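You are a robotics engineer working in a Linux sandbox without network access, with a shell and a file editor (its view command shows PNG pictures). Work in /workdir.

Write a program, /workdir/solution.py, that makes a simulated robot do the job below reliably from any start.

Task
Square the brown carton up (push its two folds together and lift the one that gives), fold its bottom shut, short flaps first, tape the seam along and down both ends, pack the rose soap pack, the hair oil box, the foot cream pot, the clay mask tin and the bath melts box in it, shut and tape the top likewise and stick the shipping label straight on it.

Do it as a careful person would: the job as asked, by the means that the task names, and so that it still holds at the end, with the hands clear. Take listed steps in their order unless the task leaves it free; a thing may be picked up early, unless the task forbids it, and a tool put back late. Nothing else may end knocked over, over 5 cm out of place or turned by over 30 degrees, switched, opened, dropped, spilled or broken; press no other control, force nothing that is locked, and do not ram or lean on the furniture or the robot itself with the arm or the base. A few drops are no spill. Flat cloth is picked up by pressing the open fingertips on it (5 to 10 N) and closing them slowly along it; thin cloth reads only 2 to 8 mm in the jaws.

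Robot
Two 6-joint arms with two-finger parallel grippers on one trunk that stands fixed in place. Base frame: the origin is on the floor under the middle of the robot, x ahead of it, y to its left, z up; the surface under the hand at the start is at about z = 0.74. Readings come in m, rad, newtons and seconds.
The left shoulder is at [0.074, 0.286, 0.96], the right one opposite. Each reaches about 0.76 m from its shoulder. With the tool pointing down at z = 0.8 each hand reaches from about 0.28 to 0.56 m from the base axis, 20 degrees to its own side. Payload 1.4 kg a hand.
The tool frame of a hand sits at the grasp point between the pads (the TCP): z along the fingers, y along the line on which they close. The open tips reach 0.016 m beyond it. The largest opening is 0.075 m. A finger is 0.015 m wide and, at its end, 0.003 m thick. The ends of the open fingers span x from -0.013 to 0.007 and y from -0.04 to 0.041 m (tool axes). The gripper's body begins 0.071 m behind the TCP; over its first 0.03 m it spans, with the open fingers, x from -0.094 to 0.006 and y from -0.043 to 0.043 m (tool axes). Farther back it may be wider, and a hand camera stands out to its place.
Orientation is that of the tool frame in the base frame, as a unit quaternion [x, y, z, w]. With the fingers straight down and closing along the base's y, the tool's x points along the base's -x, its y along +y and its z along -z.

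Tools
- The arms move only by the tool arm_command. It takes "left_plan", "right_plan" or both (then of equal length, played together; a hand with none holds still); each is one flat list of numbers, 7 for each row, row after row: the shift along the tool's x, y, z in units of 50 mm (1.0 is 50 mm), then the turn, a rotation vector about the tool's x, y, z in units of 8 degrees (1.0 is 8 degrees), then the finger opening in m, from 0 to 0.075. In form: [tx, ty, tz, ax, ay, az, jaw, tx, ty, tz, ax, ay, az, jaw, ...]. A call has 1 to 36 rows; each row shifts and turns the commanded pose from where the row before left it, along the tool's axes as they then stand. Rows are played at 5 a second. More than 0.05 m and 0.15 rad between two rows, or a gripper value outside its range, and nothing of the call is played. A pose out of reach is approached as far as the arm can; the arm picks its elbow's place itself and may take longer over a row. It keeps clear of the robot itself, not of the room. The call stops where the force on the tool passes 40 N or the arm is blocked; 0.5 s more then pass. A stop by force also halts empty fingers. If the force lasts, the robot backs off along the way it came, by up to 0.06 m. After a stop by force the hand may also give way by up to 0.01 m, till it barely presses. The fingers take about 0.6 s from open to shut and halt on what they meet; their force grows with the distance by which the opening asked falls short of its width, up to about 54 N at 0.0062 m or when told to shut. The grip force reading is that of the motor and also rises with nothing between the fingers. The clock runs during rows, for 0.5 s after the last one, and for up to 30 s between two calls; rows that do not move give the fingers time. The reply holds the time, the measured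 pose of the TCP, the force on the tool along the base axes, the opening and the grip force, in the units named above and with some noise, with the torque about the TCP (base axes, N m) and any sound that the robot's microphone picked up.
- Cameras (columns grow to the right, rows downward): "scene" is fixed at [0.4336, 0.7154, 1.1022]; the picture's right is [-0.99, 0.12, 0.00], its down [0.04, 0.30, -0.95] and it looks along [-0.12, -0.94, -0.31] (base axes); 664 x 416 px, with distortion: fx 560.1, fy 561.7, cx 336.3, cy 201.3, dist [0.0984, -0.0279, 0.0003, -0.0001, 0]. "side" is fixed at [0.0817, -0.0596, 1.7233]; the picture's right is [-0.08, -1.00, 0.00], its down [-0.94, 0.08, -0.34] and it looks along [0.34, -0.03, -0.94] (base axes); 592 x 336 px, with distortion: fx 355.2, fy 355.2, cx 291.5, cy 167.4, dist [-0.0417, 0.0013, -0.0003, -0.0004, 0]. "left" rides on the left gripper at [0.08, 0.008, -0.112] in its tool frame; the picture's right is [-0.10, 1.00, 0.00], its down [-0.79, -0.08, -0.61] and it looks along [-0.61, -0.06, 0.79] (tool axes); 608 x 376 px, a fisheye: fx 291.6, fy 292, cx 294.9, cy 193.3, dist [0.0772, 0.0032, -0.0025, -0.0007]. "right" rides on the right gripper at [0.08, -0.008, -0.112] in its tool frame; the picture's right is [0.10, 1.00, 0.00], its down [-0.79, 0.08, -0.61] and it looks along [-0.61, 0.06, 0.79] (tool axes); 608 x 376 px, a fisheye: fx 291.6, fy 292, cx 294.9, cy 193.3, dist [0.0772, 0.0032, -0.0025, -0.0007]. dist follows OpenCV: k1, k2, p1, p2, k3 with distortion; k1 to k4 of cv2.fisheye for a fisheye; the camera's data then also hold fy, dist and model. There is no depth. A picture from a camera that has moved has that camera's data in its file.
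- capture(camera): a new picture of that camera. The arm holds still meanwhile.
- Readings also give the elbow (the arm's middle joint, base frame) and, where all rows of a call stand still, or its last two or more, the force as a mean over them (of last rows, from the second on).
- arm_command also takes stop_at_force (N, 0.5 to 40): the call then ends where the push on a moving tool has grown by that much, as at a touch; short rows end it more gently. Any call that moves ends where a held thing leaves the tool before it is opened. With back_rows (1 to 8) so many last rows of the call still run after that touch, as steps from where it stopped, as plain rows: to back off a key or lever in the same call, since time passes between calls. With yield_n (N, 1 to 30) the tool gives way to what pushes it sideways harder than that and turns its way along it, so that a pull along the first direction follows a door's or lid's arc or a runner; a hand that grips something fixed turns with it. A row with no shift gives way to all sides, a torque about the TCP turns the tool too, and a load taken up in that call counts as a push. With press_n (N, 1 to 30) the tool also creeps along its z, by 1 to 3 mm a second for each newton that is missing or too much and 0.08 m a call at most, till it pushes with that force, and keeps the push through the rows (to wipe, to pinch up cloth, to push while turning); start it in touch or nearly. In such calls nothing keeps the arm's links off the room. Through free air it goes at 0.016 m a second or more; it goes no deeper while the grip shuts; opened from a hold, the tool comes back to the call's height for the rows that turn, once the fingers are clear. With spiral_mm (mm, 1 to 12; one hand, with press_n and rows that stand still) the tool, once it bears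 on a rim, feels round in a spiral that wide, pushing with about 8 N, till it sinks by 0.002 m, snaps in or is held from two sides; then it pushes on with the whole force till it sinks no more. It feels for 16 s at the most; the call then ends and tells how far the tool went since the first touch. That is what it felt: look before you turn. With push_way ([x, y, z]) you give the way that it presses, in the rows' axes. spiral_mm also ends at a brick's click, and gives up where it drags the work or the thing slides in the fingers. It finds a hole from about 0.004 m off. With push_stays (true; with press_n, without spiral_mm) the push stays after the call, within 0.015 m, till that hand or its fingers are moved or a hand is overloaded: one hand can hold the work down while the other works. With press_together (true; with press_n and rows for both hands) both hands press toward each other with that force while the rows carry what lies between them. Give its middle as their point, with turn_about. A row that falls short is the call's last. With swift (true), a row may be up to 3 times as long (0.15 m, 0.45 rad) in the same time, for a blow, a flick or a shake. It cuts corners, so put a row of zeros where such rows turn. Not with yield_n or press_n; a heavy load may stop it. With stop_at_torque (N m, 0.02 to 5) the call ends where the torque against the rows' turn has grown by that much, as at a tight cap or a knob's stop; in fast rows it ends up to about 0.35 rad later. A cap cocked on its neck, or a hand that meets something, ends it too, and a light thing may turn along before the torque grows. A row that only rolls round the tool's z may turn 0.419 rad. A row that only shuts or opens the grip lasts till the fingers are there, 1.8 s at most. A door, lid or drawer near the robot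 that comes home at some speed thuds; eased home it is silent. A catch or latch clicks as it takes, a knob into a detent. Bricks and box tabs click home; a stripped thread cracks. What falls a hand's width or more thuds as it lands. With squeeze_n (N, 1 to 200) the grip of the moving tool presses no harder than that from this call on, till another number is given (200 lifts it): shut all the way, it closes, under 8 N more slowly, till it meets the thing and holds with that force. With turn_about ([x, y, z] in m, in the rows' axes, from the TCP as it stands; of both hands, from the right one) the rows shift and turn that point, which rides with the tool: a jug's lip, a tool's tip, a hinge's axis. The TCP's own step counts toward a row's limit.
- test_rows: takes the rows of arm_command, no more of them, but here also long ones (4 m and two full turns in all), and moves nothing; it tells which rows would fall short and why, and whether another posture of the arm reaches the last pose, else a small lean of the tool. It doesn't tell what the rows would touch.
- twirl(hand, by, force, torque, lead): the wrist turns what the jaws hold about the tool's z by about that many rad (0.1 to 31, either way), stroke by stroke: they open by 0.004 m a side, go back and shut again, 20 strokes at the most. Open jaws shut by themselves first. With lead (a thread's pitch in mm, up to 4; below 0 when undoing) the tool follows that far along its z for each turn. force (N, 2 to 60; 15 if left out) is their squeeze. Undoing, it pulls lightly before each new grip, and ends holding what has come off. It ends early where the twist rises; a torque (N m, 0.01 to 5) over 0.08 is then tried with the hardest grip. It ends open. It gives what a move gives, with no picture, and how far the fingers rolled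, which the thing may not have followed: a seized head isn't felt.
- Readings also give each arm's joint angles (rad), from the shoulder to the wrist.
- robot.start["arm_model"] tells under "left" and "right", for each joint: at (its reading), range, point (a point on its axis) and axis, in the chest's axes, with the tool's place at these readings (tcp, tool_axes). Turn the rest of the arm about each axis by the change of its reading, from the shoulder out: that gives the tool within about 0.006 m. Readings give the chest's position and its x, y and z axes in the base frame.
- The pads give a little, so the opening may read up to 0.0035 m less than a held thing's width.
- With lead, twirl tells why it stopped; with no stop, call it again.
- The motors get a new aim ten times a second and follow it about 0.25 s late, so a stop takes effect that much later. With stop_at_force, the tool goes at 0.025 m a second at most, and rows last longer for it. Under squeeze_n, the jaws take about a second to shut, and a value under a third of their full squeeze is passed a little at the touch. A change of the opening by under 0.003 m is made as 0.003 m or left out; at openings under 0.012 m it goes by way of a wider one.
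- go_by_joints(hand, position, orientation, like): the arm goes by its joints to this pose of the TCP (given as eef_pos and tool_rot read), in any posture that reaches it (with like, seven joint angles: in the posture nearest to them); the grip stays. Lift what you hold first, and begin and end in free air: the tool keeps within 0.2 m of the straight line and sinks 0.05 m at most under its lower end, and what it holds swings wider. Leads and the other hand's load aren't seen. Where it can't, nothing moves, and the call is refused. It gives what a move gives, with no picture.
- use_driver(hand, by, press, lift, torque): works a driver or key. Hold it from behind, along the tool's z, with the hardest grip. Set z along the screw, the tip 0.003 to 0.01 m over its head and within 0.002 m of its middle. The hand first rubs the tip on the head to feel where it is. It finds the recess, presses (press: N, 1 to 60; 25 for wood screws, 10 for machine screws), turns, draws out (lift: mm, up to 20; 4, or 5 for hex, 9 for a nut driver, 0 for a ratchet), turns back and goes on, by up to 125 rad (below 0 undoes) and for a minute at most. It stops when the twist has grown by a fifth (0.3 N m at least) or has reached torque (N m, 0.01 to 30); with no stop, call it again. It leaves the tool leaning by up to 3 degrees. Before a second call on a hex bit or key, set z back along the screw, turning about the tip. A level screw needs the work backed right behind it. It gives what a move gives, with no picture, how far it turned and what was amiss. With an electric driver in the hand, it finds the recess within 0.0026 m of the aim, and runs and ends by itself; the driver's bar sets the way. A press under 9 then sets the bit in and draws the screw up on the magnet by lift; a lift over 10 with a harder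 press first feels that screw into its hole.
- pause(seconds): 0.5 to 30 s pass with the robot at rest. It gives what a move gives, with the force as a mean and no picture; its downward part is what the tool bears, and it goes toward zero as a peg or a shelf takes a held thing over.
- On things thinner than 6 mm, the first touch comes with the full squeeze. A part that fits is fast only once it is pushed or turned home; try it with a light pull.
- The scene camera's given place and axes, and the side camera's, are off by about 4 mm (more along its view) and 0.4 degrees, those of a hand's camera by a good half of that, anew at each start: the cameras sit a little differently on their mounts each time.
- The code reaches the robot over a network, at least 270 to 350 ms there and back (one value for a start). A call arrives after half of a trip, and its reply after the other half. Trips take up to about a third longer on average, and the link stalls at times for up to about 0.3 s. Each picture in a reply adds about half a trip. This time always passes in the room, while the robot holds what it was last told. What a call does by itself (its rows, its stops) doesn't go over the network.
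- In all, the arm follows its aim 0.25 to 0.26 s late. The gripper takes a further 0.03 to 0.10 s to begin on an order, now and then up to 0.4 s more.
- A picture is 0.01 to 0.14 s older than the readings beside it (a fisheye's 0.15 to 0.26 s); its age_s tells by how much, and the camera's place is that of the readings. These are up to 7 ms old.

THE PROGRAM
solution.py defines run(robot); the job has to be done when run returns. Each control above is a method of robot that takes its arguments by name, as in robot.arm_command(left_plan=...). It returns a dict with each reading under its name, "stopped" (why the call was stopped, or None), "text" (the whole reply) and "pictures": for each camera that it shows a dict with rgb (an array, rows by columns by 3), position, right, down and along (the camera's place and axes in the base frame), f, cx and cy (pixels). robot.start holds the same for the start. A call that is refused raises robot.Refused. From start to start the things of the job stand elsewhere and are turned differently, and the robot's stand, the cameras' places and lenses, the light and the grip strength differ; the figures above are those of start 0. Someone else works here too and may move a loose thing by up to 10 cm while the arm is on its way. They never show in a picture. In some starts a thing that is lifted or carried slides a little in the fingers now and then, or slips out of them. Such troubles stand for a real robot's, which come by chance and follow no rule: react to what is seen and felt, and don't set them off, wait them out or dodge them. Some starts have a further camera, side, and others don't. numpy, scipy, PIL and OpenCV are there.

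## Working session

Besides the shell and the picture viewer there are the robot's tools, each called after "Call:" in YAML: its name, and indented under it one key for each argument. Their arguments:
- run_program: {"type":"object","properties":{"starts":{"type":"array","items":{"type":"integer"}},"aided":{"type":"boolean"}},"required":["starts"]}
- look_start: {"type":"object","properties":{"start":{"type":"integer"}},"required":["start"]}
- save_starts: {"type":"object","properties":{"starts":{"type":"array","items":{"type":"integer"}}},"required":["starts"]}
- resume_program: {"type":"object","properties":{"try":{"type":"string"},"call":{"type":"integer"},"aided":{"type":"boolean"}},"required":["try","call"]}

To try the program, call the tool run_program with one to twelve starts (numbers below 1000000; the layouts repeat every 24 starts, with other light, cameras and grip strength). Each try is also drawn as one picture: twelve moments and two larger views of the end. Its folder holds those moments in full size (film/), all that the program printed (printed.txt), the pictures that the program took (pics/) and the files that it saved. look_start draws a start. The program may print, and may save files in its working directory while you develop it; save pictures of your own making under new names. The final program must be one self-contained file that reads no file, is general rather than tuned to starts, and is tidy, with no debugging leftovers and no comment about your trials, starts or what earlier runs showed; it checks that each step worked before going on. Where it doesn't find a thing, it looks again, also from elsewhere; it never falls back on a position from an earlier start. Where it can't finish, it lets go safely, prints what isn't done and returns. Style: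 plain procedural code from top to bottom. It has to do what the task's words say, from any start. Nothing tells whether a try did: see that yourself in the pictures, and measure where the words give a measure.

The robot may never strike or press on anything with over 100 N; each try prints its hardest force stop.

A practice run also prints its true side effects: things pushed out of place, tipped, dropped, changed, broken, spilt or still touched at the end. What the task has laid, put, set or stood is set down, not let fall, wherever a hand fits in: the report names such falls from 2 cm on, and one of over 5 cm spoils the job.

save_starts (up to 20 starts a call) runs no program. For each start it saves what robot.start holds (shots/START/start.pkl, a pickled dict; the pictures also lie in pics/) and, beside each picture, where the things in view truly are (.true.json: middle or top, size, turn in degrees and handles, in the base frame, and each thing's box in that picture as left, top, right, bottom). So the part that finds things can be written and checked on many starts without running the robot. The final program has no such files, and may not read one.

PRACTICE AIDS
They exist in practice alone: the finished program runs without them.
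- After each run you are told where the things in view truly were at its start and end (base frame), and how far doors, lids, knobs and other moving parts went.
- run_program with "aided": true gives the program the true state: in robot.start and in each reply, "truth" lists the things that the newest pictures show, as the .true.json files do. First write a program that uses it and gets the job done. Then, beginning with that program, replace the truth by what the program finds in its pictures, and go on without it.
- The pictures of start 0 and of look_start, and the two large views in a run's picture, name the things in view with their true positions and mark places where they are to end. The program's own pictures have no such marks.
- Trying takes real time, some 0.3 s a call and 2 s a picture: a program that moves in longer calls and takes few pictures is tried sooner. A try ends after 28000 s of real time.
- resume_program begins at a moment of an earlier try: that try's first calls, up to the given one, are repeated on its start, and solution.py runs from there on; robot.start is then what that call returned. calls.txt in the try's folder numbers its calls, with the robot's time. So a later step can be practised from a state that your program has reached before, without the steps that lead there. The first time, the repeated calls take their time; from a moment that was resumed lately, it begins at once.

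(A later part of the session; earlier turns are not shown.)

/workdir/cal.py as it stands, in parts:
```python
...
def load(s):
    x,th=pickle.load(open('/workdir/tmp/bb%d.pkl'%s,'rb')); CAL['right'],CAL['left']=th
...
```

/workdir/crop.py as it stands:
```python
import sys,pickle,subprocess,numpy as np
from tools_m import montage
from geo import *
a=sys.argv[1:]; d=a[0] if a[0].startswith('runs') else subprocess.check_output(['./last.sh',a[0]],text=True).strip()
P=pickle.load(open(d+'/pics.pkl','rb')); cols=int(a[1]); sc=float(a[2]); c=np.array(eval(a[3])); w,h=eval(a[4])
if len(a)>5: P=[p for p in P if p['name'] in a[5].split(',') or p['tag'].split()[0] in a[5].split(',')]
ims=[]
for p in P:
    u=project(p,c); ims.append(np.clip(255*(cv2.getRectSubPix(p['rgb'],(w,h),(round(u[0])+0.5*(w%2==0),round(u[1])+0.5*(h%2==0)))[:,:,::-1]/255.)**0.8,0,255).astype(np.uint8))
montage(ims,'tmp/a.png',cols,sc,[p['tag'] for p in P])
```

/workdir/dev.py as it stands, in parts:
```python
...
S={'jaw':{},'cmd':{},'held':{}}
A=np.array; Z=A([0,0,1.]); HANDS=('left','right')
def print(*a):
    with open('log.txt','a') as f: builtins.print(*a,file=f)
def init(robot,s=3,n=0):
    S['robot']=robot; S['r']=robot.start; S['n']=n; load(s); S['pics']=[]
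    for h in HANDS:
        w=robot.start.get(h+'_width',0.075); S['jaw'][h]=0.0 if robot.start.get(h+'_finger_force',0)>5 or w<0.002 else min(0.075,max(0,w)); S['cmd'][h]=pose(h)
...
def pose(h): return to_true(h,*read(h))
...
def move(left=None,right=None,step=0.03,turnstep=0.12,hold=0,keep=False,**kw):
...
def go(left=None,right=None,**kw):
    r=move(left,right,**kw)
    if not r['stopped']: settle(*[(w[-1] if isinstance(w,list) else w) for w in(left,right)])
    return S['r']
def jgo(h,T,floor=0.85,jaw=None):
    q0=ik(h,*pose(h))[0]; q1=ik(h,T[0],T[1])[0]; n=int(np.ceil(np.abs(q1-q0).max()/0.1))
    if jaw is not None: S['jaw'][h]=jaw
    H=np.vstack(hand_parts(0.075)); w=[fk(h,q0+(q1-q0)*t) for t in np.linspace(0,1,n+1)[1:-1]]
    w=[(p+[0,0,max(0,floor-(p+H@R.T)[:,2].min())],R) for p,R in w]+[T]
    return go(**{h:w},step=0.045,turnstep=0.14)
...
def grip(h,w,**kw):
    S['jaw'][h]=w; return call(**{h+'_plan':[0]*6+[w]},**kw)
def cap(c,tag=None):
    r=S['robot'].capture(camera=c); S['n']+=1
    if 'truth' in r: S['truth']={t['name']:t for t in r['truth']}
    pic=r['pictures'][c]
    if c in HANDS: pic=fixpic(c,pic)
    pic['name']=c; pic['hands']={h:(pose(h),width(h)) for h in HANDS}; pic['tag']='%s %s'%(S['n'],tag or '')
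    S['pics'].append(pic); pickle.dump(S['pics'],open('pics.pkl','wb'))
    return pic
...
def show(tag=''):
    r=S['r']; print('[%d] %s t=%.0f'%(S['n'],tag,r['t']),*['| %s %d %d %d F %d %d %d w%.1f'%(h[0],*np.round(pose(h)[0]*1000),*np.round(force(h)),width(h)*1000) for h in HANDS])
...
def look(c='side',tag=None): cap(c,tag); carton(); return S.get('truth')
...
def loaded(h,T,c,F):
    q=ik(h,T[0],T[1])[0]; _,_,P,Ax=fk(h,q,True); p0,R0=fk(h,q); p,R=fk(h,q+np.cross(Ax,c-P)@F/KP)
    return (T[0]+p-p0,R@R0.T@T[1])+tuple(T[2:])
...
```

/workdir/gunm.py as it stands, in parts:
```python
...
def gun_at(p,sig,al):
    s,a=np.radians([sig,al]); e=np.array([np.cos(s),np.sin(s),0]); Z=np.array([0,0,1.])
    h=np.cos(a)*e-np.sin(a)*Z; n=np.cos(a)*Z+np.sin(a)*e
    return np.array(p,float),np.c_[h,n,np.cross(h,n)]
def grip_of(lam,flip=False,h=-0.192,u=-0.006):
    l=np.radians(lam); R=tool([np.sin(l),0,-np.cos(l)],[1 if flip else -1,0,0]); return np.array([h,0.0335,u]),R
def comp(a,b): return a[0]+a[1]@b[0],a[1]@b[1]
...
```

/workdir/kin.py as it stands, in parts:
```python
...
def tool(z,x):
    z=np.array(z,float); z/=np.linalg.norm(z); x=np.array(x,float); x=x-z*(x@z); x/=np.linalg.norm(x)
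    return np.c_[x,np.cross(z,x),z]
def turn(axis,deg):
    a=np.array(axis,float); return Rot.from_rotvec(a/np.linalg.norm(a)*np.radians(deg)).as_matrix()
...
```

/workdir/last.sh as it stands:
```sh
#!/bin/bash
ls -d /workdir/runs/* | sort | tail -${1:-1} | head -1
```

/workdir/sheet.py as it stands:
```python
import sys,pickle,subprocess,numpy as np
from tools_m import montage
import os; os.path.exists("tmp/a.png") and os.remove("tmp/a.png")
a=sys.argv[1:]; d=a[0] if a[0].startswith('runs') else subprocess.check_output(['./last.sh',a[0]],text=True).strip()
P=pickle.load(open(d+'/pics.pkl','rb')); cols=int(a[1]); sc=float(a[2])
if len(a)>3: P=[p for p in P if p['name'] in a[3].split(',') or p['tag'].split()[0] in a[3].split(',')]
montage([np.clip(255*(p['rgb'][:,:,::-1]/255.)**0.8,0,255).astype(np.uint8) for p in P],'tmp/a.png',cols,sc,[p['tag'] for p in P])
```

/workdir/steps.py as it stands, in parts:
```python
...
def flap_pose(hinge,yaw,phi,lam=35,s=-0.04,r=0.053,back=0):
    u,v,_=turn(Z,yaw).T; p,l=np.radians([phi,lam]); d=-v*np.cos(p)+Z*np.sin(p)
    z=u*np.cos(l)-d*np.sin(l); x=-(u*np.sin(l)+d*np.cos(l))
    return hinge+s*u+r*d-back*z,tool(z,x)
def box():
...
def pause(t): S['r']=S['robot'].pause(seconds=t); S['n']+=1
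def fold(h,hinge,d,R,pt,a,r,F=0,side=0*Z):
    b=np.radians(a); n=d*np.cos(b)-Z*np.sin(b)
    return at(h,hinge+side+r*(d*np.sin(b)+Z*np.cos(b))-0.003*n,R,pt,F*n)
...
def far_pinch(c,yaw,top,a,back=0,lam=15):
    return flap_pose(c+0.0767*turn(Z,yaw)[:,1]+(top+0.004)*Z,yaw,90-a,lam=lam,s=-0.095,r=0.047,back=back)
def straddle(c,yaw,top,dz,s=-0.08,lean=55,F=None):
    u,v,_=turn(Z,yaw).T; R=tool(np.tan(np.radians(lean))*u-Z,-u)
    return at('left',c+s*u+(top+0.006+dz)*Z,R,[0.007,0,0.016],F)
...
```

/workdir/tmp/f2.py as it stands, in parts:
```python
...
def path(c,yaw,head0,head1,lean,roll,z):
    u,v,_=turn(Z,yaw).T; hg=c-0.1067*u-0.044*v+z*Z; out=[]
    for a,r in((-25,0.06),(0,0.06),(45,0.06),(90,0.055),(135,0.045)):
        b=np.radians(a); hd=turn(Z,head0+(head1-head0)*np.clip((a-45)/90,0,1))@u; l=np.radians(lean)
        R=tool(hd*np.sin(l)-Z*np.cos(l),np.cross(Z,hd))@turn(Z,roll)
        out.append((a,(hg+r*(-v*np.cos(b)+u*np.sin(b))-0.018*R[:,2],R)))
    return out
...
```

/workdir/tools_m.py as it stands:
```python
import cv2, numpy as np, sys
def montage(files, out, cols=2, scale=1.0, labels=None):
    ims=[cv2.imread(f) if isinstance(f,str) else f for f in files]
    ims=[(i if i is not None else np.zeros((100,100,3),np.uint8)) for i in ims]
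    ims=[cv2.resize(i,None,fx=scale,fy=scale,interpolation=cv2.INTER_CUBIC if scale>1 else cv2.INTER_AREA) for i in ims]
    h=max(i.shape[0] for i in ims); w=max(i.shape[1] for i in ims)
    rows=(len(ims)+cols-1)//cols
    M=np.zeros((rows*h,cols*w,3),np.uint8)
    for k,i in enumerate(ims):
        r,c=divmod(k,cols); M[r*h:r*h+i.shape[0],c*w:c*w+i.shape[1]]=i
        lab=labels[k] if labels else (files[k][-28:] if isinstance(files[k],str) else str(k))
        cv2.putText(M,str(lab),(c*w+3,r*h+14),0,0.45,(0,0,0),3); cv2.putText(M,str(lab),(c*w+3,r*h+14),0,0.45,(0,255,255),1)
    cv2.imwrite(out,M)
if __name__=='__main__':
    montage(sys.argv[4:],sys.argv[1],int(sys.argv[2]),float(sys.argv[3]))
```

View /workdir/tmp/a.png

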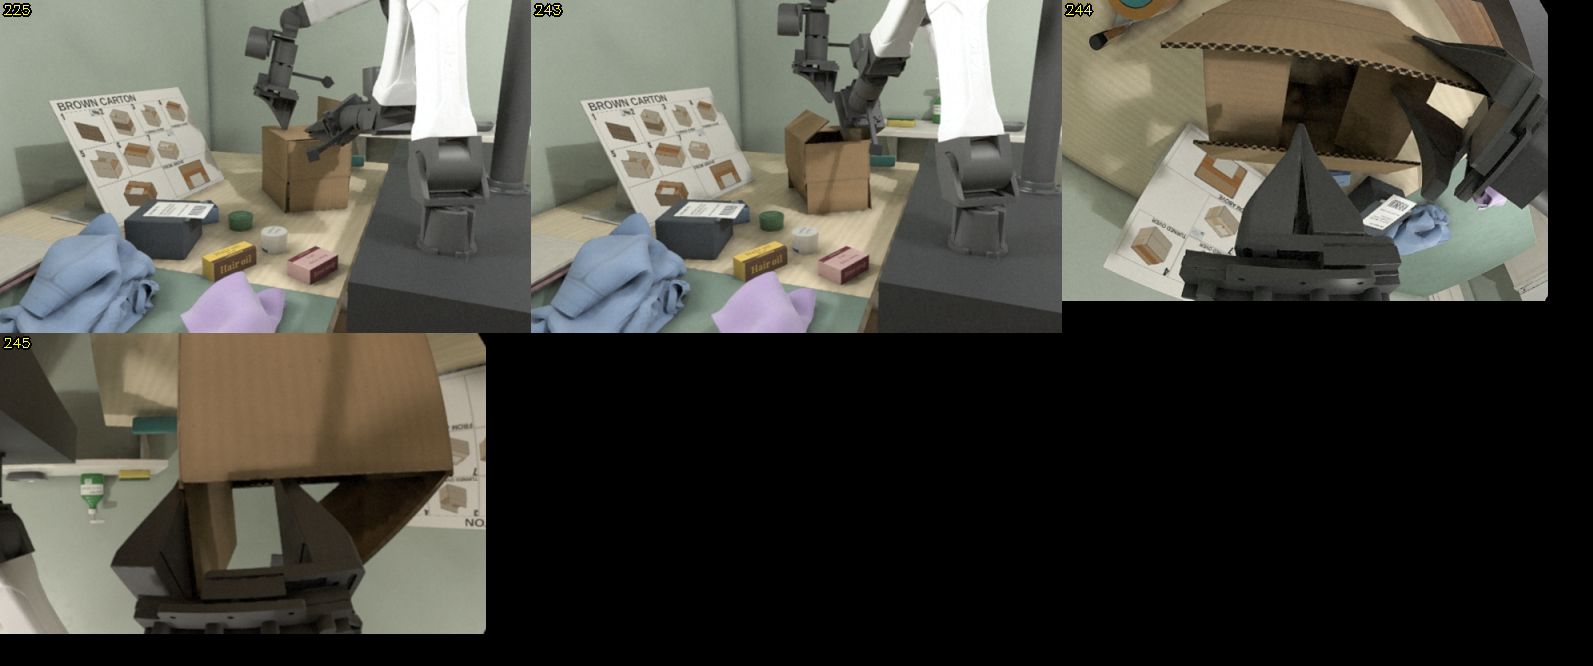

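```bash
cd /workdir; cat >> steps.py <<'E'
def near_pinch(c,yaw,top,a,back=0,lam=15):
    return flap_pose(c-0.0767*turn(Z,yaw)[:,1]+(top+0.004)*Z,yaw,90+a,lam=lam,s=-0.095,r=0.047,back=back)
def press(c,yaw,top,side,a,r=0.05,F=0,s=0.02,out=12):
    u,v,_=turn(Z,yaw).T; R=tool(np.tan(np.radians(out))*v-Z,-v)
    return fold('right',c+side*0.0767*v+(top+0.004)*Z,-side*v,R,[0,0,0.016],a,r,F,s*u)
E
cat > solution.py <<'E'
import sys; sys.path.insert(0,'/workdir')
from steps import *
def run(robot):
    init(robot,n=225); S['jaw']['right']=0; top=0.908; c,yaw=box(); u,v,_=turn(Z,yaw).T
    move(right=press(c,yaw,top,1,90,0.045,9)); show('lighter'); look()
    go(left=[far_pinch(c,yaw,top,60,0.07),near_pinch(c,yaw,top,0,0.07)+(0.04,),near_pinch(c,yaw,top,0)]); grip('left',0); show('pinch'); look()
    for a in(15,30,45,62):
        move(left=near_pinch(c,yaw,top,a),keep=True); show('roll %d'%a); look(); print(S['r']['left_torque'])
    cap('scene')
    T=press(c,yaw,top,-1,50); U=press(c,yaw,top,1,50)
    go(right=[(U[0]+0.03*Z,U[1]),(T[0]+0.03*Z,T[1]),T]); show('on'); look()
    grip('left',0.012); move(left=near_pinch(c,yaw,top,58,0.05)); look()
    move(right=[press(c,yaw,top,-1,75,F=5),press(c,yaw,top,-1,90,F=10)],keep=True,step=0.01); show('down'); c,yaw=box(); cap('scene')
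    move(right=[press(c,yaw,top,-1,60),press(c,yaw,top,-1,30,0.1)]); c,yaw=box(); cap('right')
    go(left=[straddle(c,yaw,top,0.06,-0.15)+(0.05,),straddle(c,yaw,top,0.055,-0.08)]); 
    move(left=straddle(c,yaw,top,0,-0.08,F=-18*Z),step=0.012); show('straddle'); c,yaw=box(); cap('scene'); cap('right'); cap('left')
E
```

```text
(no output)
```

Call:
resume_program:
  try: "041_start3"
  call: 225
  aided: true

```text
start 3: the program ran to its end; ended at 337 s after 37 calls; force stops 0; side effects: order carton back bottom is still touched; order carton front bottom is still touched; picture: runs/042_start3/film.png
truly, at the start (base frame, m): brown carton middle [0.375, -0.105, 0.742], turned -90.0 degrees; rose soap pack middle [0.257, 0.204, 0.754], turned 66.0 degrees; brown carton inside top [0.333, -0.105, 0.818], turned -90.0 degrees; hair oil box middle [0.394, 0.24, 0.757], turned -119.0 degrees; foot cream pot middle [0.347, 0.14, 0.759], turned 87.0 degrees; clay mask tin middle [0.451, 0.057, 0.754], turned 37.0 degrees; bath melts box middle [0.544, 0.042, 0.758], turned -46.0 degrees; shipping label middle [0.522, 0.182, 0.815], turned -78.0 degrees; purple face cloth middle [0.302, 0.435, 0.768], its own corners [[0.325, 0.547, 0.743], [0.36, 0.43, 0.745], [0.268, 0.32, 0.743], [0.366, 0.452, 0.786]], 21% lying open; brown carton left bottom flap middle [0.293, -0.075, 0.748], turned to 0.0 degrees (shut 90.0, open 0.0); brown carton front bottom flap middle [0.289, -0.105, 0.742], turned to 0.0 degrees (shut 90.0, open 0.0); brown carton left wall middle [0.375, -0.075, 0.748], turned to 2.0 degrees (shut 90.0, open 0.0); brown carton back bottom flap middle [0.289, -0.255, 0.751], turned to 0.0 degrees (shut 90.0, open 0.0);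 brown carton left top flap middle [0.457, -0.075, 0.748], turned to 0.0 degrees (shut 90.0, open 0.0); brown carton back wall middle [0.375, -0.255, 0.751], turned to 178.0 degrees (shut 90.0, open 0.0); brown carton front top flap middle [0.461, -0.105, 0.742], turned to 0.0 degrees (shut 90.0, open 0.0)
truly, at the end (base frame, m): brown carton middle [0.317, -0.217, 0.864], turned -56.0 degrees; rose soap pack middle [0.257, 0.204, 0.754], turned 66.0 degrees; brown carton inside top [0.38, -0.174, 0.906], turned -56.0 degrees; hair oil box middle [0.394, 0.24, 0.757], turned -119.0 degrees; foot cream pot middle [0.347, 0.14, 0.759], turned 87.0 degrees; clay mask tin middle [0.451, 0.057, 0.754], turned 37.0 degrees; bath melts box middle [0.544, 0.042, 0.758], turned -46.0 degrees; shipping label middle [0.522, 0.182, 0.815], turned -78.0 degrees; brown carton left bottom flap middle [0.342, -0.117, 0.908], turned to 90.0 degrees (shut 90.0, open 0.0); brown carton left wall middle [0.32, -0.086, 0.864], turned to 89.7 degrees (shut 90.0, open 0.0); brown carton back bottom flap middle [0.412, -0.152, 0.912], turned to 90.3 degrees (shut 90.0, open 0.0); brown carton front bottom flap middle [0.348, -0.196, 0.912], turned to 90.3 degrees (shut 90.0, open 0.0); brown carton right bottom flap middle [0.419, -0.231, 0.908], turned to 90.0 degrees (shut 90.0, open 0.0); brown carton back wall middle [0.444, -0.131, 0.864], turned to 90.3 degrees (shut 90.0, open 0.0); brown carton left top flap middle [0.32, -0.086, 0.781], turned to -0.0 degrees (shut 90.0, open 0.0); brown carton right wall middle [0.441, -0.262, 0.864], turned to 89.7 degrees (shut 90.0, open 0.0)
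truly, parts that move: brown carton left bottom flap turns from 90 (shut) to 0 (open) degrees: 0 at the start, 0 to 90 on the way, 90 at the end; brown carton front bottom flap turns from 90 (shut) to 0 (open) degrees: 0 at the start, -1.3 to 90.3 on the way, 90.3 at the end; brown carton left wall turns from 90 (shut) to 0 (open) degrees: 2 at the start, 2 to 89.7 on the way, 89.7 at the end; brown carton back bottom flap turns from 90 (shut) to 0 (open) degrees: 0 at the start, 0 to 90.3 on the way, 90.3 at the end; brown carton left top flap turns from 90 (shut) to 0 (open) degrees: 0 at the start, 0 to 0 on the way, -0 at the end; brown carton back wall turns from 90 (shut) to 0 (open) degrees: 178 at the start, 90.3 to 178 on the way, 90.3 at the end; brown carton front top flap turns from 90 (shut) to 0 (open) degrees: 0 at the start, -0.3 to 1.4 on the way, -0.3 at the end; brown carton right bottom flap turns from 90 (shut) to 0 (open) degrees: 88.9 at the start, 87.3 to 90 on the way, 90 at the end
```

```bash
cd /workdir; cat $(./last.sh)/log.txt; python3 sheet.py 1 3 0.8 scene,left,right
```

```text
   carton [0.312, -0.22, 0.864] -55.0 90 bB=90 fB=-1 lB=90 rB=90 bT=-2 bW=92 lW=87 rW=87
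   box [ 0.374 -0.177  0.864] -55.0
[227] lighter t=298 | l 320 -44 939 F 2 -2 -4 w12.5 | r 415 -177 925 F 2 1 28 w0.0
   carton [0.31, -0.221, 0.864] -55.0 90 bB=90 fB=-1 lB=90 rB=90 bT=-3 bW=92 lW=87 rW=87
[232] pinch t=305 | l 256 -145 959 F 0 0 0 w2.6 | r 415 -177 925 F 2 1 28 w0.0
   carton [0.31, -0.221, 0.864] -55.0 90 bB=90 fB=0 lB=90 rB=90 bT=-3 bW=92 lW=87 rW=87
[234] roll 15 t=307 | l 269 -137 958 F -3 1 3 w2.6 | r 416 -176 925 F 2 2 26 w0.0
   carton [0.312, -0.221, 0.864] -55.0 90 bB=90 fB=14 lB=90 rB=90 bT=-2 bW=92 lW=87 rW=87
[0.06, -0.34, 0.37]
[236] roll 30 t=309 | l 279 -132 953 F -2 2 2 w2.6 | r 416 -176 925 F 2 1 27 w0.0
   carton [0.313, -0.222, 0.864] -55.0 90 bB=90 fB=28 lB=90 rB=90 bT=-2 bW=91 lW=88 rW=88
[0.08, -0.39, 0.41]
[238] roll 45 t=311 | l 287 -127 946 F -1 2 3 w2.6 | r 416 -176 925 F 2 1 26 w0.0
   carton [0.313, -0.223, 0.864] -55.0 90 bB=90 fB=43 lB=90 rB=90 bT=-2 bW=91 lW=88 rW=88
[0.28, -0.19, 0.28]
[240] roll 62 t=313 | l 294 -123 936 F -2 2 3 w2.6 | r 416 -176 925 F 2 0 26 w0.0
   carton [0.313, -0.224, 0.864] -55.0 90 bB=90 fB=61 lB=90 rB=90 lT=0 bW=91 lW=89 rW=89
[0.26, -0.18, 0.39]
[245] on t=319 | l 290 -124 935 F -1 0 3 w2.6 | r 353 -216 963 F 2 0 1 w0.0
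   carton [0.307, -0.225, 0.864] -56.0 90 bB=53 fB=61 lB=88 rB=87 fT=1 lT=0 bW=90 lW=89
   carton [0.31, -0.222, 0.864] -56.0 90 bB=52 fB=55 lB=87 rB=87 fT=0 lT=0 bW=90 lW=89
[250] down t=324 | l 272 -76 943 F 0 -2 -2 w12.5 | r 362 -210 932 F 2 -1 14 w0.0
   carton [0.31, -0.221, 0.864] -56.0 90 bB=52 fB=90 lB=90 rB=90 fT=0 lT=0 bW=90 lW=89
   box [ 0.374 -0.177  0.864] -56.0
   carton [0.318, -0.217, 0.864] -55.0 90 bB=52 fB=47 lB=87 rB=87 lT=0 bW=90 lW=89 rW=89
   box [ 0.381 -0.172  0.864] -55.0
[258] straddle t=335 | l 329 -97 919 F 0 0 18 w49.6 | r 360 -211 1013 F -1 -1 -1 w0.0
   carton [0.317, -0.217, 0.864] -56.0 90 bB=90 fB=90 lB=90 rB=90 lT=0 bW=90 lW=89 rW=89
   box [ 0.379 -0.173  0.864] -56.0
```

View /workdir/tmp/a.png

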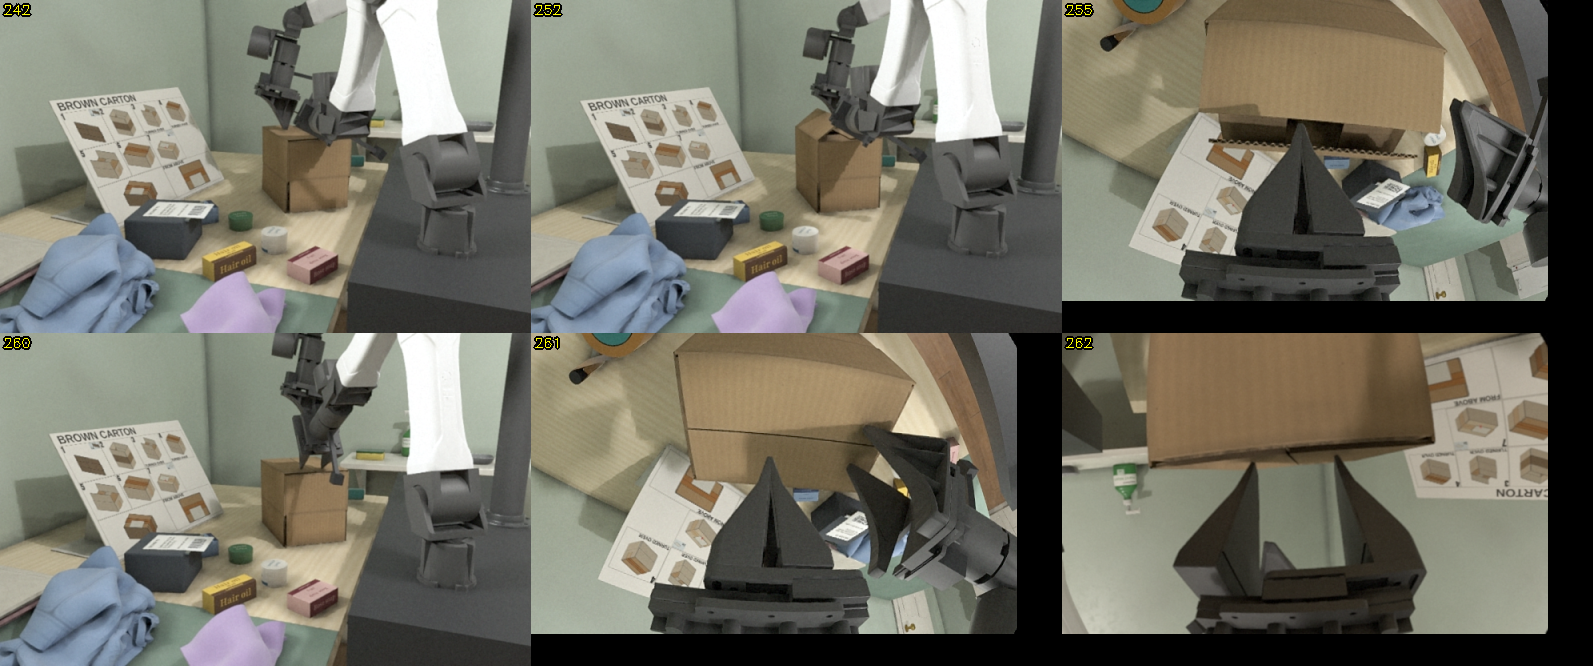

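```bash
cd /workdir; for r in 011 012 013 014; do echo $r; python3 -c "
import pickle;P=pickle.load(open('runs/${r}_start3/pics.pkl','rb'));print([(p['name'],p['tag']) for p in P])"; done; cat runs/013_start3/solution.py; cat runs/012_start3/solution.py; python3 sheet.py runs/011_start3 3 0.9 left,right
```

```text
011
[('right', '6 '), ('side', '7 '), ('right', '11 '), ('right', '13 '), ('side', '14 '), ('side', '16 '), ('left', '17 '), ('side', '21 '), ('left', '22 '), ('side', '26 '), ('left', '27 '), ('right', '28 '), ('scene', '29 ')]
012
[('scene', '41 '), ('scene', '46 '), ('side', '47 '), ('scene', '49 60'), ('scene', '51 75'), ('scene', '53 90'), ('scene', '55 105'), ('scene', '57 120'), ('scene', '59 135'), ('side', '60 '), ('scene', '62 '), ('scene', '64 '), ('scene', '66 '), ('scene', '68 '), ('side', '69 ')]
013
[('left', '40 '), ('left', '45 '), ('side', '46 '), ('left', '48 '), ('side', '49 ')]
014
[('left', '40 '), ('left', '45 ')]
import sys; sys.path.insert(0,'/workdir')
from dev import *
g=grip_of(20,True,h=-0.195,u=-0.008)
def sh(t):
    show(t); G=comp(pose('right'),inv(g)); print('     roller',G[0],'alpha %.0f'%np.degrees(np.arctan2(-G[1][2,0],G[1][2,1])),'axle z %.3f'%G[1][2,2],S['r']['right_torque'])
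def run(robot):
    init(robot,n=30)
    go(left=viewpose('left',[0.47,-0.08,0.90],[0.41,-0.28,0.76])); e=A([0.5,-0.866,0])
    p=A([0.43,-0.32,0.765]); U=lambda p,al:comp(gun_at(p,-60,al),g)
    go(right=U(p+0.02*Z,45)); sh('above')
    for d in(0.01,0.02,0.03):
        move(right=U(p-d*Z,45),keep=True,step=0.01); sh('press')
    cap('left')
    for k in range(1,5):
        move(right=U(p-0.03*Z-0.02*k*e,45),step=0.01,keep=True); sh('pull')
    look('left'); look('side'); p=p-0.08*e
    move(right=U(p+0.02*Z,45),step=0.01,keep=True); sh('lift'); look('left'); look('side')
import sys; sys.path.insert(0,'/workdir')
from dev import *
g=grip_of(20,True,h=-0.195,u=-0.008)
def sh(t):
    show(t); G=comp(pose('right'),inv(g)); print('     roller',G[0],'alpha %.0f'%np.degrees(np.arctan2(-G[1][2,0],G[1][2,1])))
def run(robot):
    init(robot,n=30)
    RL=tool([0.3,-0.5,-1],[-1,0,0]); e=A([0.5,-0.866,0])
    go(left=tip([0.47,-0.03,0.80],RL)); move(left=tip([0.47,-0.03,0.74],RL),stop_at_force=9); rel('left',-0.005*Z); show()
    p=A([0.43,-0.32,0.765]); U=lambda p,al:comp(gun_at(p,-60,al),g)
    go(right=U(p+0.02*Z,45)); sh('above')
    move(right=U(p-0.01*Z,45),stop_at_force=9); sh('touch')
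    move(right=U(p-0.006*Z,45)); sh('press'); cap('scene')
    for k in range(1,5):
        move(right=U(p-0.006*Z-0.02*k*e,45),step=0.01,keep=True); sh('pull')
    look('scene'); look('side'); p=p-0.08*e
    for al in(60,75,90,105,120,135):
        move(right=U(p-0.006*Z,al),keep=True,turnstep=0.07); sh('tilt'); cap('scene',al)
    look('side')
    for k in range(1,4):
        move(right=U(p+0.012*k*(Z*0.3-e),135),step=0.01,keep=True); sh('pull'); cap('scene')
    move(right=U(p+0.08*Z-0.04*e,120),step=0.01,keep=True); sh('lift'); cap('scene'); look('side')
```

View /workdir/tmp/a.png

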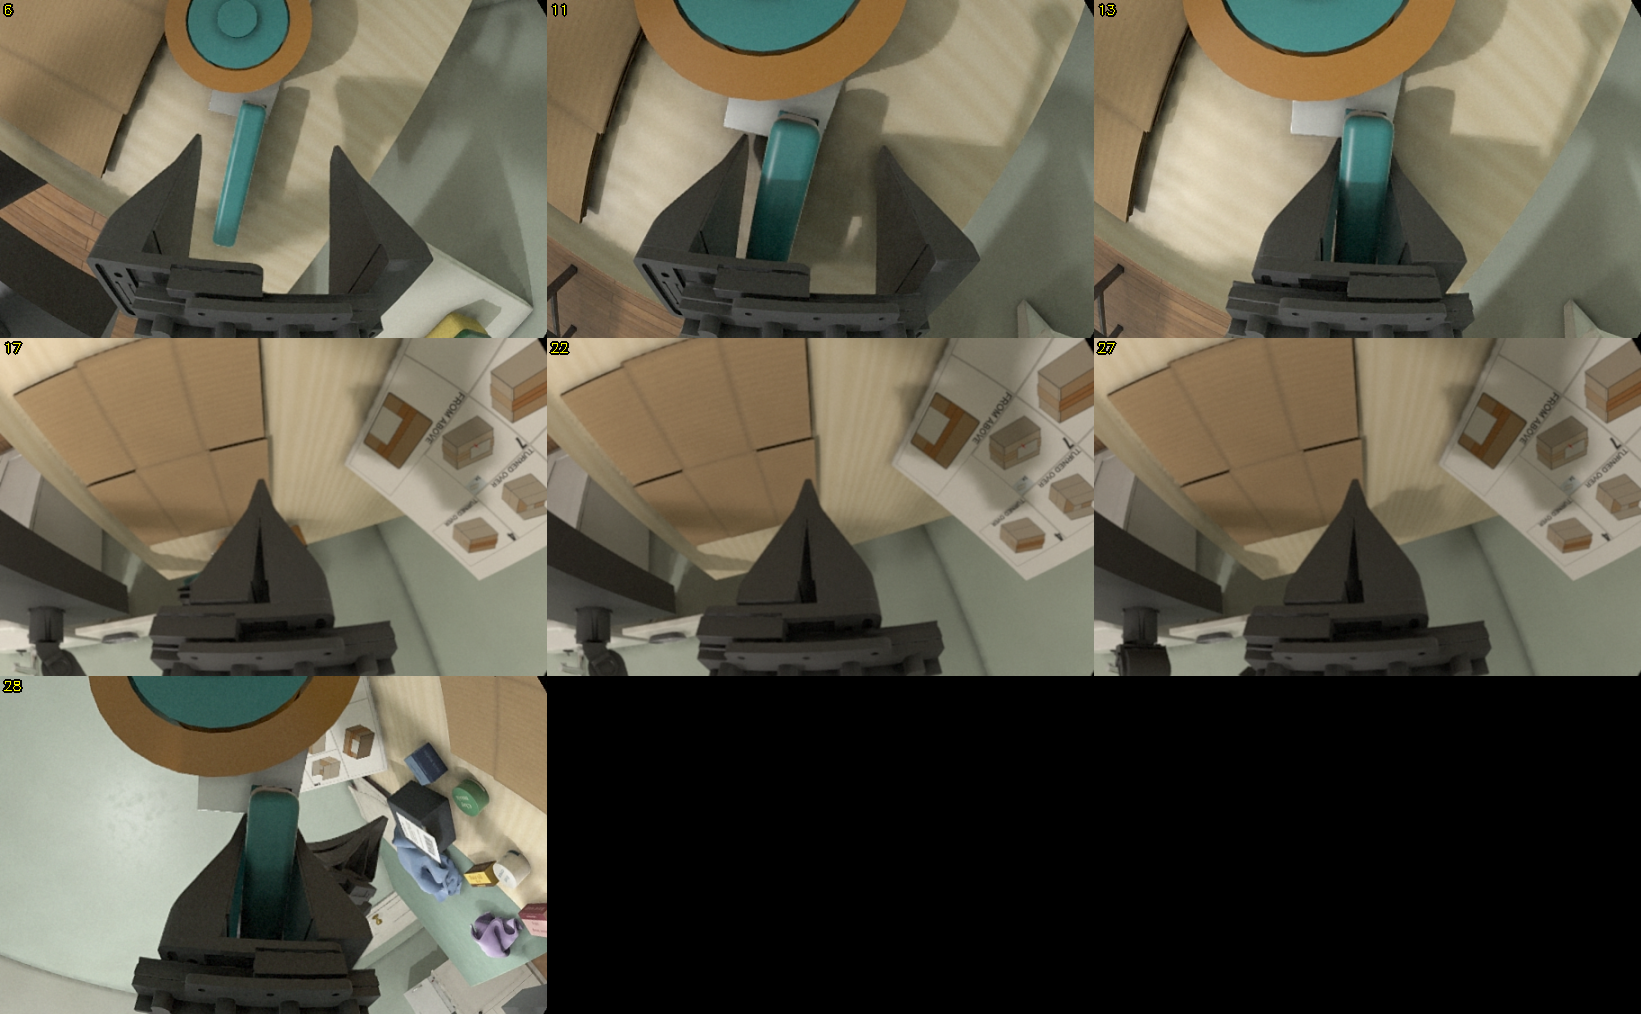

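```bash
cd /workdir; python3 crop.py runs/012_start3 4 3 0.41,-0.28,0.80 130,110 scene; cp tmp/a.png tmp/b.png; for r in 005 006 007 008 010; do echo $r; python3 -c "
import pickle;P=pickle.load(open('runs/${r}_start3/pics.pkl','rb'));print([(p['name'],p['tag']) for p in P])"; ls runs/${r}_start*/pics | head -30 | tr '\n' ' '; done; python3 sheet.py runs/014_start3 2 1.3
```

```text
005
000_left.json 000_left.png 000_right.json 000_right.png 000_scene.json 000_scene.png 000_side.json 000_side.png 010_left.json 010_left.png 011_right.json 011_right.png 012_scene.json 012_scene.png 021_side.json 021_side.png 023_side.json 023_side.png 026_side.json 026_side.png 028_side.json 028_side.png 030_side.json 030_side.png 033_side.json 033_side.png 035_side.json 035_side.png 037_side.json 037_side.png 006
000_left.json 000_left.png 000_right.json 000_right.png 000_scene.json 000_scene.png 000_side.json 000_side.png 011_left.json 011_left.png 012_right.json 012_right.png 013_scene.json 013_scene.png 022_side.json 022_side.png 024_side.json 024_side.png 027_side.json 027_side.png 029_side.json 029_side.png 031_side.json 031_side.png 034_side.json 034_side.png 036_side.json 036_side.png 038_side.json 038_side.png 007
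000_left.json 000_left.png 000_right.json 000_right.png 000_scene.json 000_scene.png 000_side.json 000_side.png 017_side.json 017_side.png 018_right.json 018_right.png 020_side.json 020_side.png 023_side.json 023_side.png 025_side.json 025_side.png 027_side.json 027_side.png 030_side.json 030_side.png 032_side.json 032_side.png 034_side.json 034_side.png 037_side.json 037_side.png 039_side.json 039_side.png 008
000_left.json 000_left.png 000_right.json 000_right.png 000_scene.json 000_scene.png 000_side.json 000_side.png 010_side.json 010_side.png 013_side.json 013_side.png 016_side.json 016_side.png 018_side.json 018_side.png 019_scene.json 019_scene.png 021_side.json 021_side.png 024_side.json 024_side.png 026_side.json 026_side.png 029_side.json 029_side.png 031_side.json 031_side.png 034_side.json 034_side.png 010Traceback (most recent call last):
  File "<string>", line 2, in <module>
    import pickle;P=pickle.load(open('runs/005_start3/pics.pkl','rb'));print([(p['name'],p['tag']) for p in P])
                                ~~~~^^^^^^^^^^^^^^^^^^^^^^^^^^^^^^^^^
FileNotFoundError: [Errno 2] No such file or directory: 'runs/005_start3/pics.pkl'
Traceback (most recent call last):
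  File "<string>", line 2, in <module>
    import pickle;P=pickle.load(open('runs/006_start3/pics.pkl','rb'));print([(p['name'],p['tag']) for p in P])
                                ~~~~^^^^^^^^^^^^^^^^^^^^^^^^^^^^^^^^^
FileNotFoundError: [Errno 2] No such file or directory: 'runs/006_start3/pics.pkl'
Traceback (most recent call last):
  File "<string>", line 2, in <module>
    import pickle;P=pickle.load(open('runs/007_start3/pics.pkl','rb'));print([(p['name'],p['tag']) for p in P])
                                ~~~~^^^^^^^^^^^^^^^^^^^^^^^^^^^^^^^^^
FileNotFoundError: [Errno 2] No such file or directory: 'runs/007_start3/pics.pkl'
Traceback (most recent call last):
  File "<string>", line 2, in <module>
    import pickle;P=pickle.load(open('runs/008_start3/pics.pkl','rb'));print([(p['name'],p['tag']) for p in P])
                                ~~~~^^^^^^^^^^^^^^^^^^^^^^^^^^^^^^^^^
FileNotFoundError: [Errno 2] No such file or directory: 'runs/008_start3/pics.pkl'
Traceback (most recent call last):
  File "<string>", line 2, in <module>
    import pickle;P=pickle.load(open('runs/010_start3/pics.pkl','rb'));print([(p['name'],p['tag']) for p in P])
                                ~~~~^^^^^^^^^^^^^^^^^^^^^^^^^^^^^^^^^
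FileNotFoundError: [Errno 2] No such file or directory: 'runs/010_start3/pics.pkl'
ls: cannot access 'runs/010_start*/pics': No such file or directory
```

View /workdir/tmp/b.png

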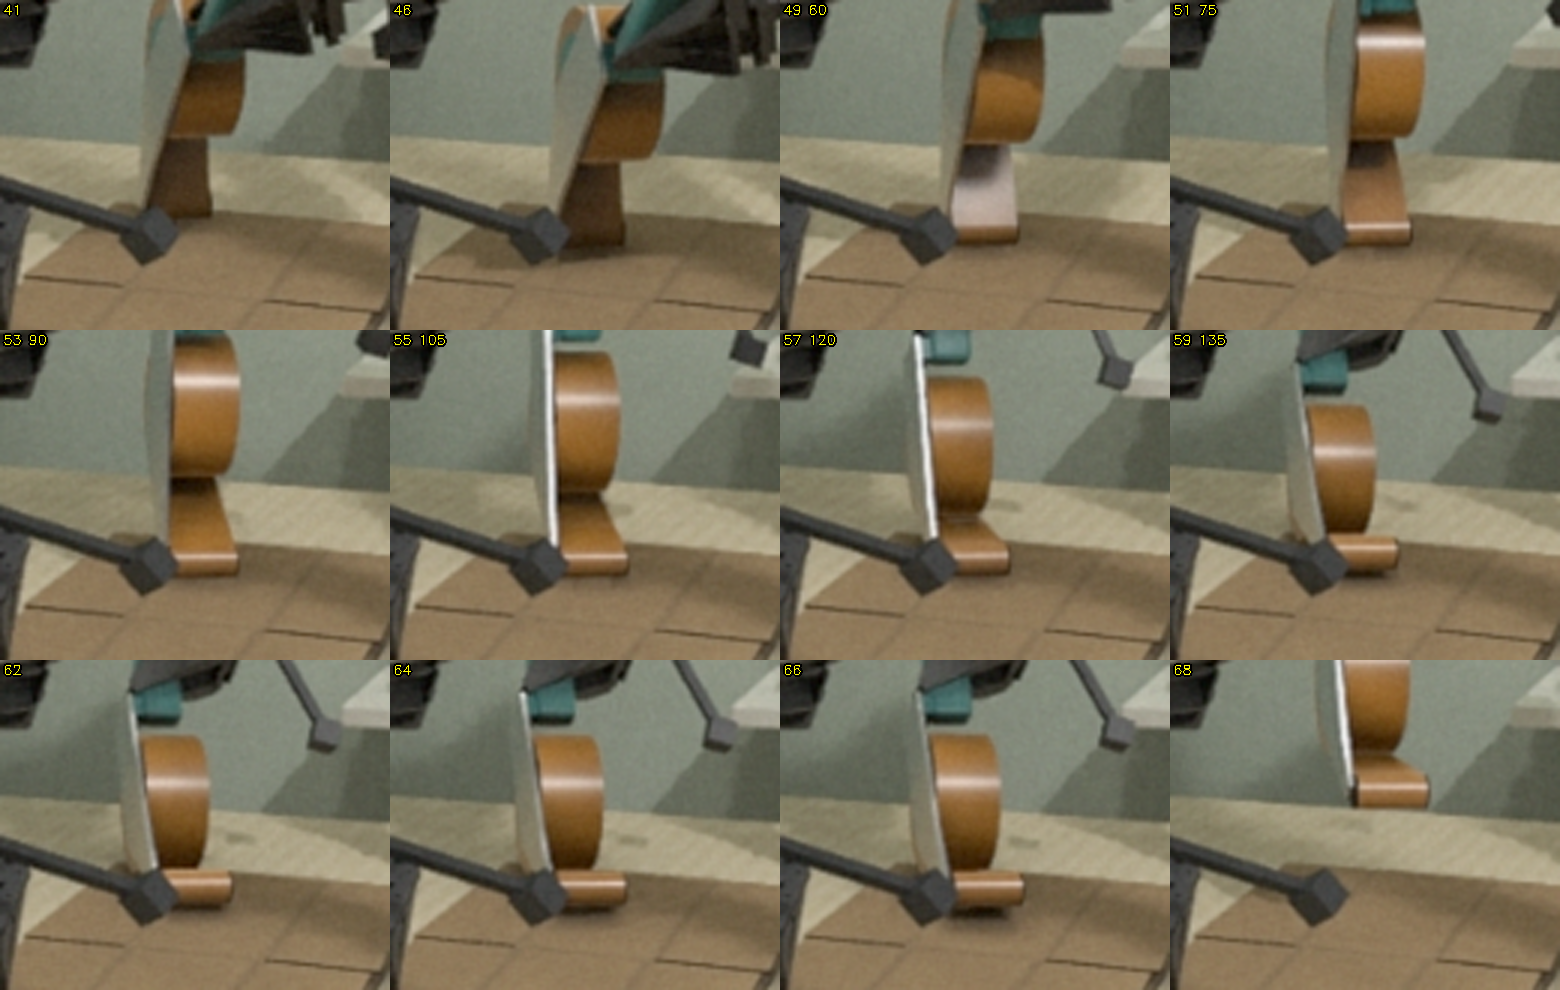

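View /workdir/tmp/a.png

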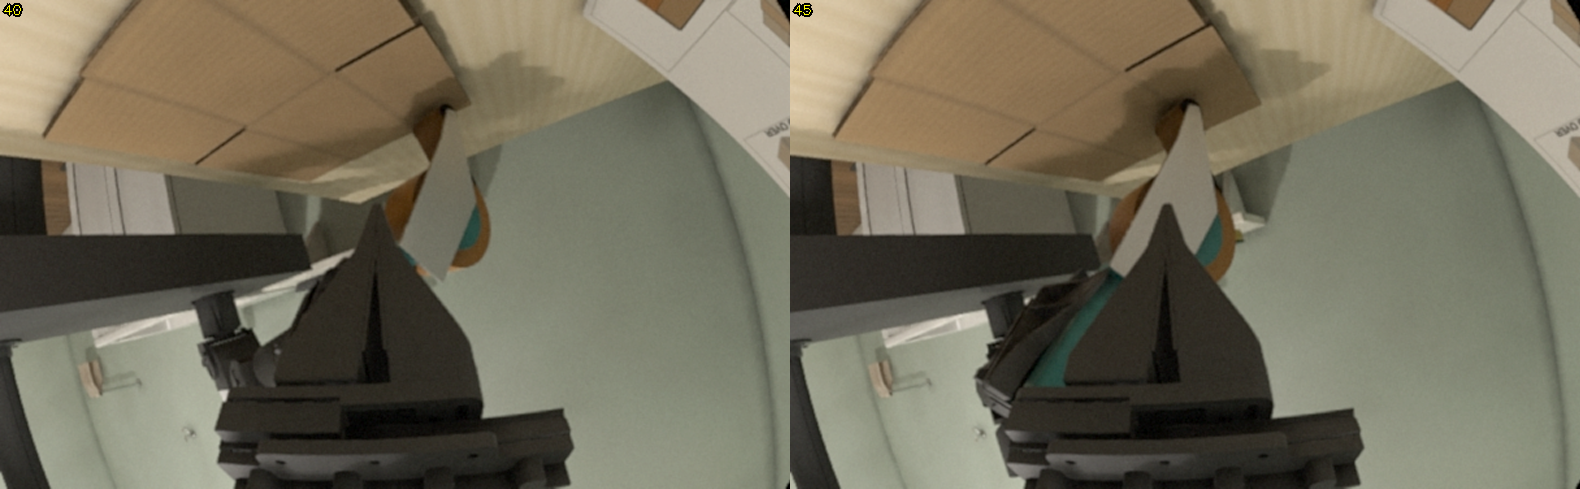

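```bash
cd /workdir; cat >> steps.py <<'E'
GG=grip_of(20,True,h=-0.195,u=-0.008)
def take_gun():
    G=(A([0.5615,-0.4472,0.771]),turn(Z,15.7))
    roll=G[0]+G[1]@[-0.105,0.06,0]; Q=turn(Z,9); T=comp((roll+Q@(G[0]-roll),Q@G[1]),GG)
    jgo('right',(T[0]+0.12*Z,T[1]),jaw=0.075,floor=0.93); go(right=T,step=0.015); grip('right',0.0); show('gripped')
    go(right=(T[0]+0.15*Z,T[1])); S['held']['right']=put(GUN_BALLS,inv(GG)); return T
def roller(c,yaw,s,z,al,F=None,sv=0):
    u,v,_=turn(Z,yaw).T; p=c+s*u+sv*v+z*Z; T=comp(gun_at(p,yaw,al),GG)
    return T if F is None else loaded('right',T,p,F[0]*u+F[1]*Z)
def gshow(t,c,yaw):
    show(t); G=comp(pose('right'),inv(GG)); print('     roller suv',(G[0]-c)@turn(Z,yaw),'alpha %.0f'%np.degrees(np.arctan2(-G[1][2,0],G[1][2,1])),'axle z %.3f'%G[1][2,2],S['r']['right_torque'])
E
cat > solution.py <<'E'
import sys; sys.path.insert(0,'/workdir')
from steps import *
def run(robot):
    init(robot,n=262); top=0.914; c=A([0.38,-0.174,0]); yaw=-56
    T=pose('right'); go(right=(A([0.33,-0.36,1.0]),tool([0.4,0,-1],[-1,0,0]))); take_gun(); c,yaw=box()
    Rl=lambda *a:roller(c,yaw,*a)
    jgo('right',Rl(0.16,top+0.0,80),floor=0.9); go(right=Rl(0.14,top-0.05,97)); gshow('near',c,yaw); look(); cap('scene'); print(S['truth'].get('teal tape gun'))
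    move(right=Rl(0.1205,top-0.05,97,(-6,0)),step=0.005,keep=True); gshow('press',c,yaw); look(); pause(2); print(S['r']['text'])
    for z in(-0.03,-0.01,0):
        move(right=Rl(0.1205,top+z,97,(-6,2)),step=0.007,keep=True); gshow('up',c,yaw)
    move(right=[Rl(0.1085+0.012*np.cos(b),top+0.012*np.sin(b),90,(-6*np.cos(b),-6*np.sin(b))) for b in(0.5,1,1.57)],step=0.007,keep=True); gshow('round',c,yaw); look()
    for s,al in((0.08,80),(0.05,80),(0.02,80)):
        move(right=Rl(s,top+0.012,al,(-2,-8)),step=0.01,keep=True); gshow('along',c,yaw); look()
    cap('scene'); cap('right')
E
```

```text
(no output)
```

Call:
resume_program:
  try: "042_start3"
  call: 262
  aided: true

```text
start 3: the program ran to its end; ended at 393 s after 36 calls; force stops 0; side effects: order carton back bottom is still touched; order carton front bottom is still touched; order gun is still touched; picture: runs/043_start3/film.png
truly, at the start (base frame, m): brown carton middle [0.375, -0.105, 0.742], turned -90.0 degrees; rose soap pack middle [0.257, 0.204, 0.754], turned 66.0 degrees; brown carton inside top [0.333, -0.105, 0.818], turned -90.0 degrees; hair oil box middle [0.394, 0.24, 0.757], turned -119.0 degrees; foot cream pot middle [0.347, 0.14, 0.759], turned 87.0 degrees; clay mask tin middle [0.451, 0.057, 0.754], turned 37.0 degrees; bath melts box middle [0.544, 0.042, 0.758], turned -46.0 degrees; shipping label middle [0.522, 0.182, 0.815], turned -78.0 degrees; purple face cloth middle [0.302, 0.435, 0.768], its own corners [[0.325, 0.547, 0.743], [0.36, 0.43, 0.745], [0.268, 0.32, 0.743], [0.366, 0.452, 0.786]], 21% lying open; brown carton left bottom flap middle [0.293, -0.075, 0.748], turned to 0.0 degrees (shut 90.0, open 0.0); brown carton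 front bottom flap middle [0.289, -0.105, 0.742], turned to 0.0 degrees (shut 90.0, open 0.0); brown carton left wall middle [0.375, -0.075, 0.748], turned to 2.0 degrees (shut 90.0, open 0.0); brown carton back bottom flap middle [0.289, -0.255, 0.751], turned to 0.0 degrees (shut 90.0, open 0.0); brown carton left top flap middle [0.457, -0.075, 0.748], turned to 0.0 degrees (shut 90.0, open 0.0); brown carton back wall middle [0.375, -0.255, 0.751], turned to 178.0 degrees (shut 90.0, open 0.0); brown carton front top flap middle [0.461, -0.105, 0.742], turned to 0.0 degrees (shut 90.0, open 0.0)
truly, at the end (base frame, m): brown carton middle [0.317, -0.217, 0.864], turned -56.0 degrees; rose soap pack middle [0.257, 0.204, 0.754], turned 66.0 degrees; brown carton inside top [0.38, -0.174, 0.906], turned -56.0 degrees; hair oil box middle [0.394, 0.24, 0.757], turned -119.0 degrees; foot cream pot middle [0.347, 0.14, 0.759], turned 87.0 degrees; clay mask tin middle [0.451, 0.057, 0.754], turned 37.0 degrees; bath melts box middle [0.544, 0.042, 0.758], turned -46.0 degrees; shipping label middle [0.522, 0.182, 0.815], turned -78.0 degrees; brown carton left bottom flap middle [0.341, -0.117, 0.908], turned to 90.0 degrees (shut 90.0, open 0.0); brown carton left wall middle [0.32, -0.086, 0.864], turned to 89.7 degrees (shut 90.0, open 0.0); teal tape gun middle [0.403, -0.212, 1.074], turned -47.0 degrees; brown carton back bottom flap middle [0.412, -0.152, 0.912], turned to 90.3 degrees (shut 90.0, open 0.0); brown carton front bottom flap middle [0.348, -0.195, 0.912], turned to 90.3 degrees (shut 90.0, open 0.0); brown carton back wall middle [0.444, -0.131, 0.864], turned to 90.3 degrees (shut 90.0, open 0.0); brown carton left top flap middle [0.32,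 -0.086, 0.781], turned to -0.0 degrees (shut 90.0, open 0.0); brown carton right bottom flap middle [0.419, -0.23, 0.908], turned to 90.0 degrees (shut 90.0, open 0.0)
truly, parts that move: brown carton left bottom flap turns from 90 (shut) to 0 (open) degrees: 0 at the start, 0 to 90 on the way, 90 at the end; brown carton front bottom flap turns from 90 (shut) to 0 (open) degrees: 0 at the start, -1.2 to 90.3 on the way, 90.3 at the end; brown carton left wall turns from 90 (shut) to 0 (open) degrees: 2 at the start, 2 to 89.7 on the way, 89.7 at the end; brown carton back bottom flap turns from 90 (shut) to 0 (open) degrees: 0 at the start, 0 to 90.3 on the way, 90.3 at the end; brown carton left top flap turns from 90 (shut) to 0 (open) degrees: 0 at the start, 0 to 0 on the way, -0 at the end; brown carton back wall turns from 90 (shut) to 0 (open) degrees: 178 at the start, 90.3 to 178 on the way, 90.3 at the end; brown carton front top flap turns from 90 (shut) to 0 (open) degrees: 0 at the start, -0.3 to 0 on the way, -0.3 at the end; brown carton right bottom flap turns from 90 (shut) to 0 (open) degrees: 90 at the start, 87.3 to 90 on the way, 90 at the end
```

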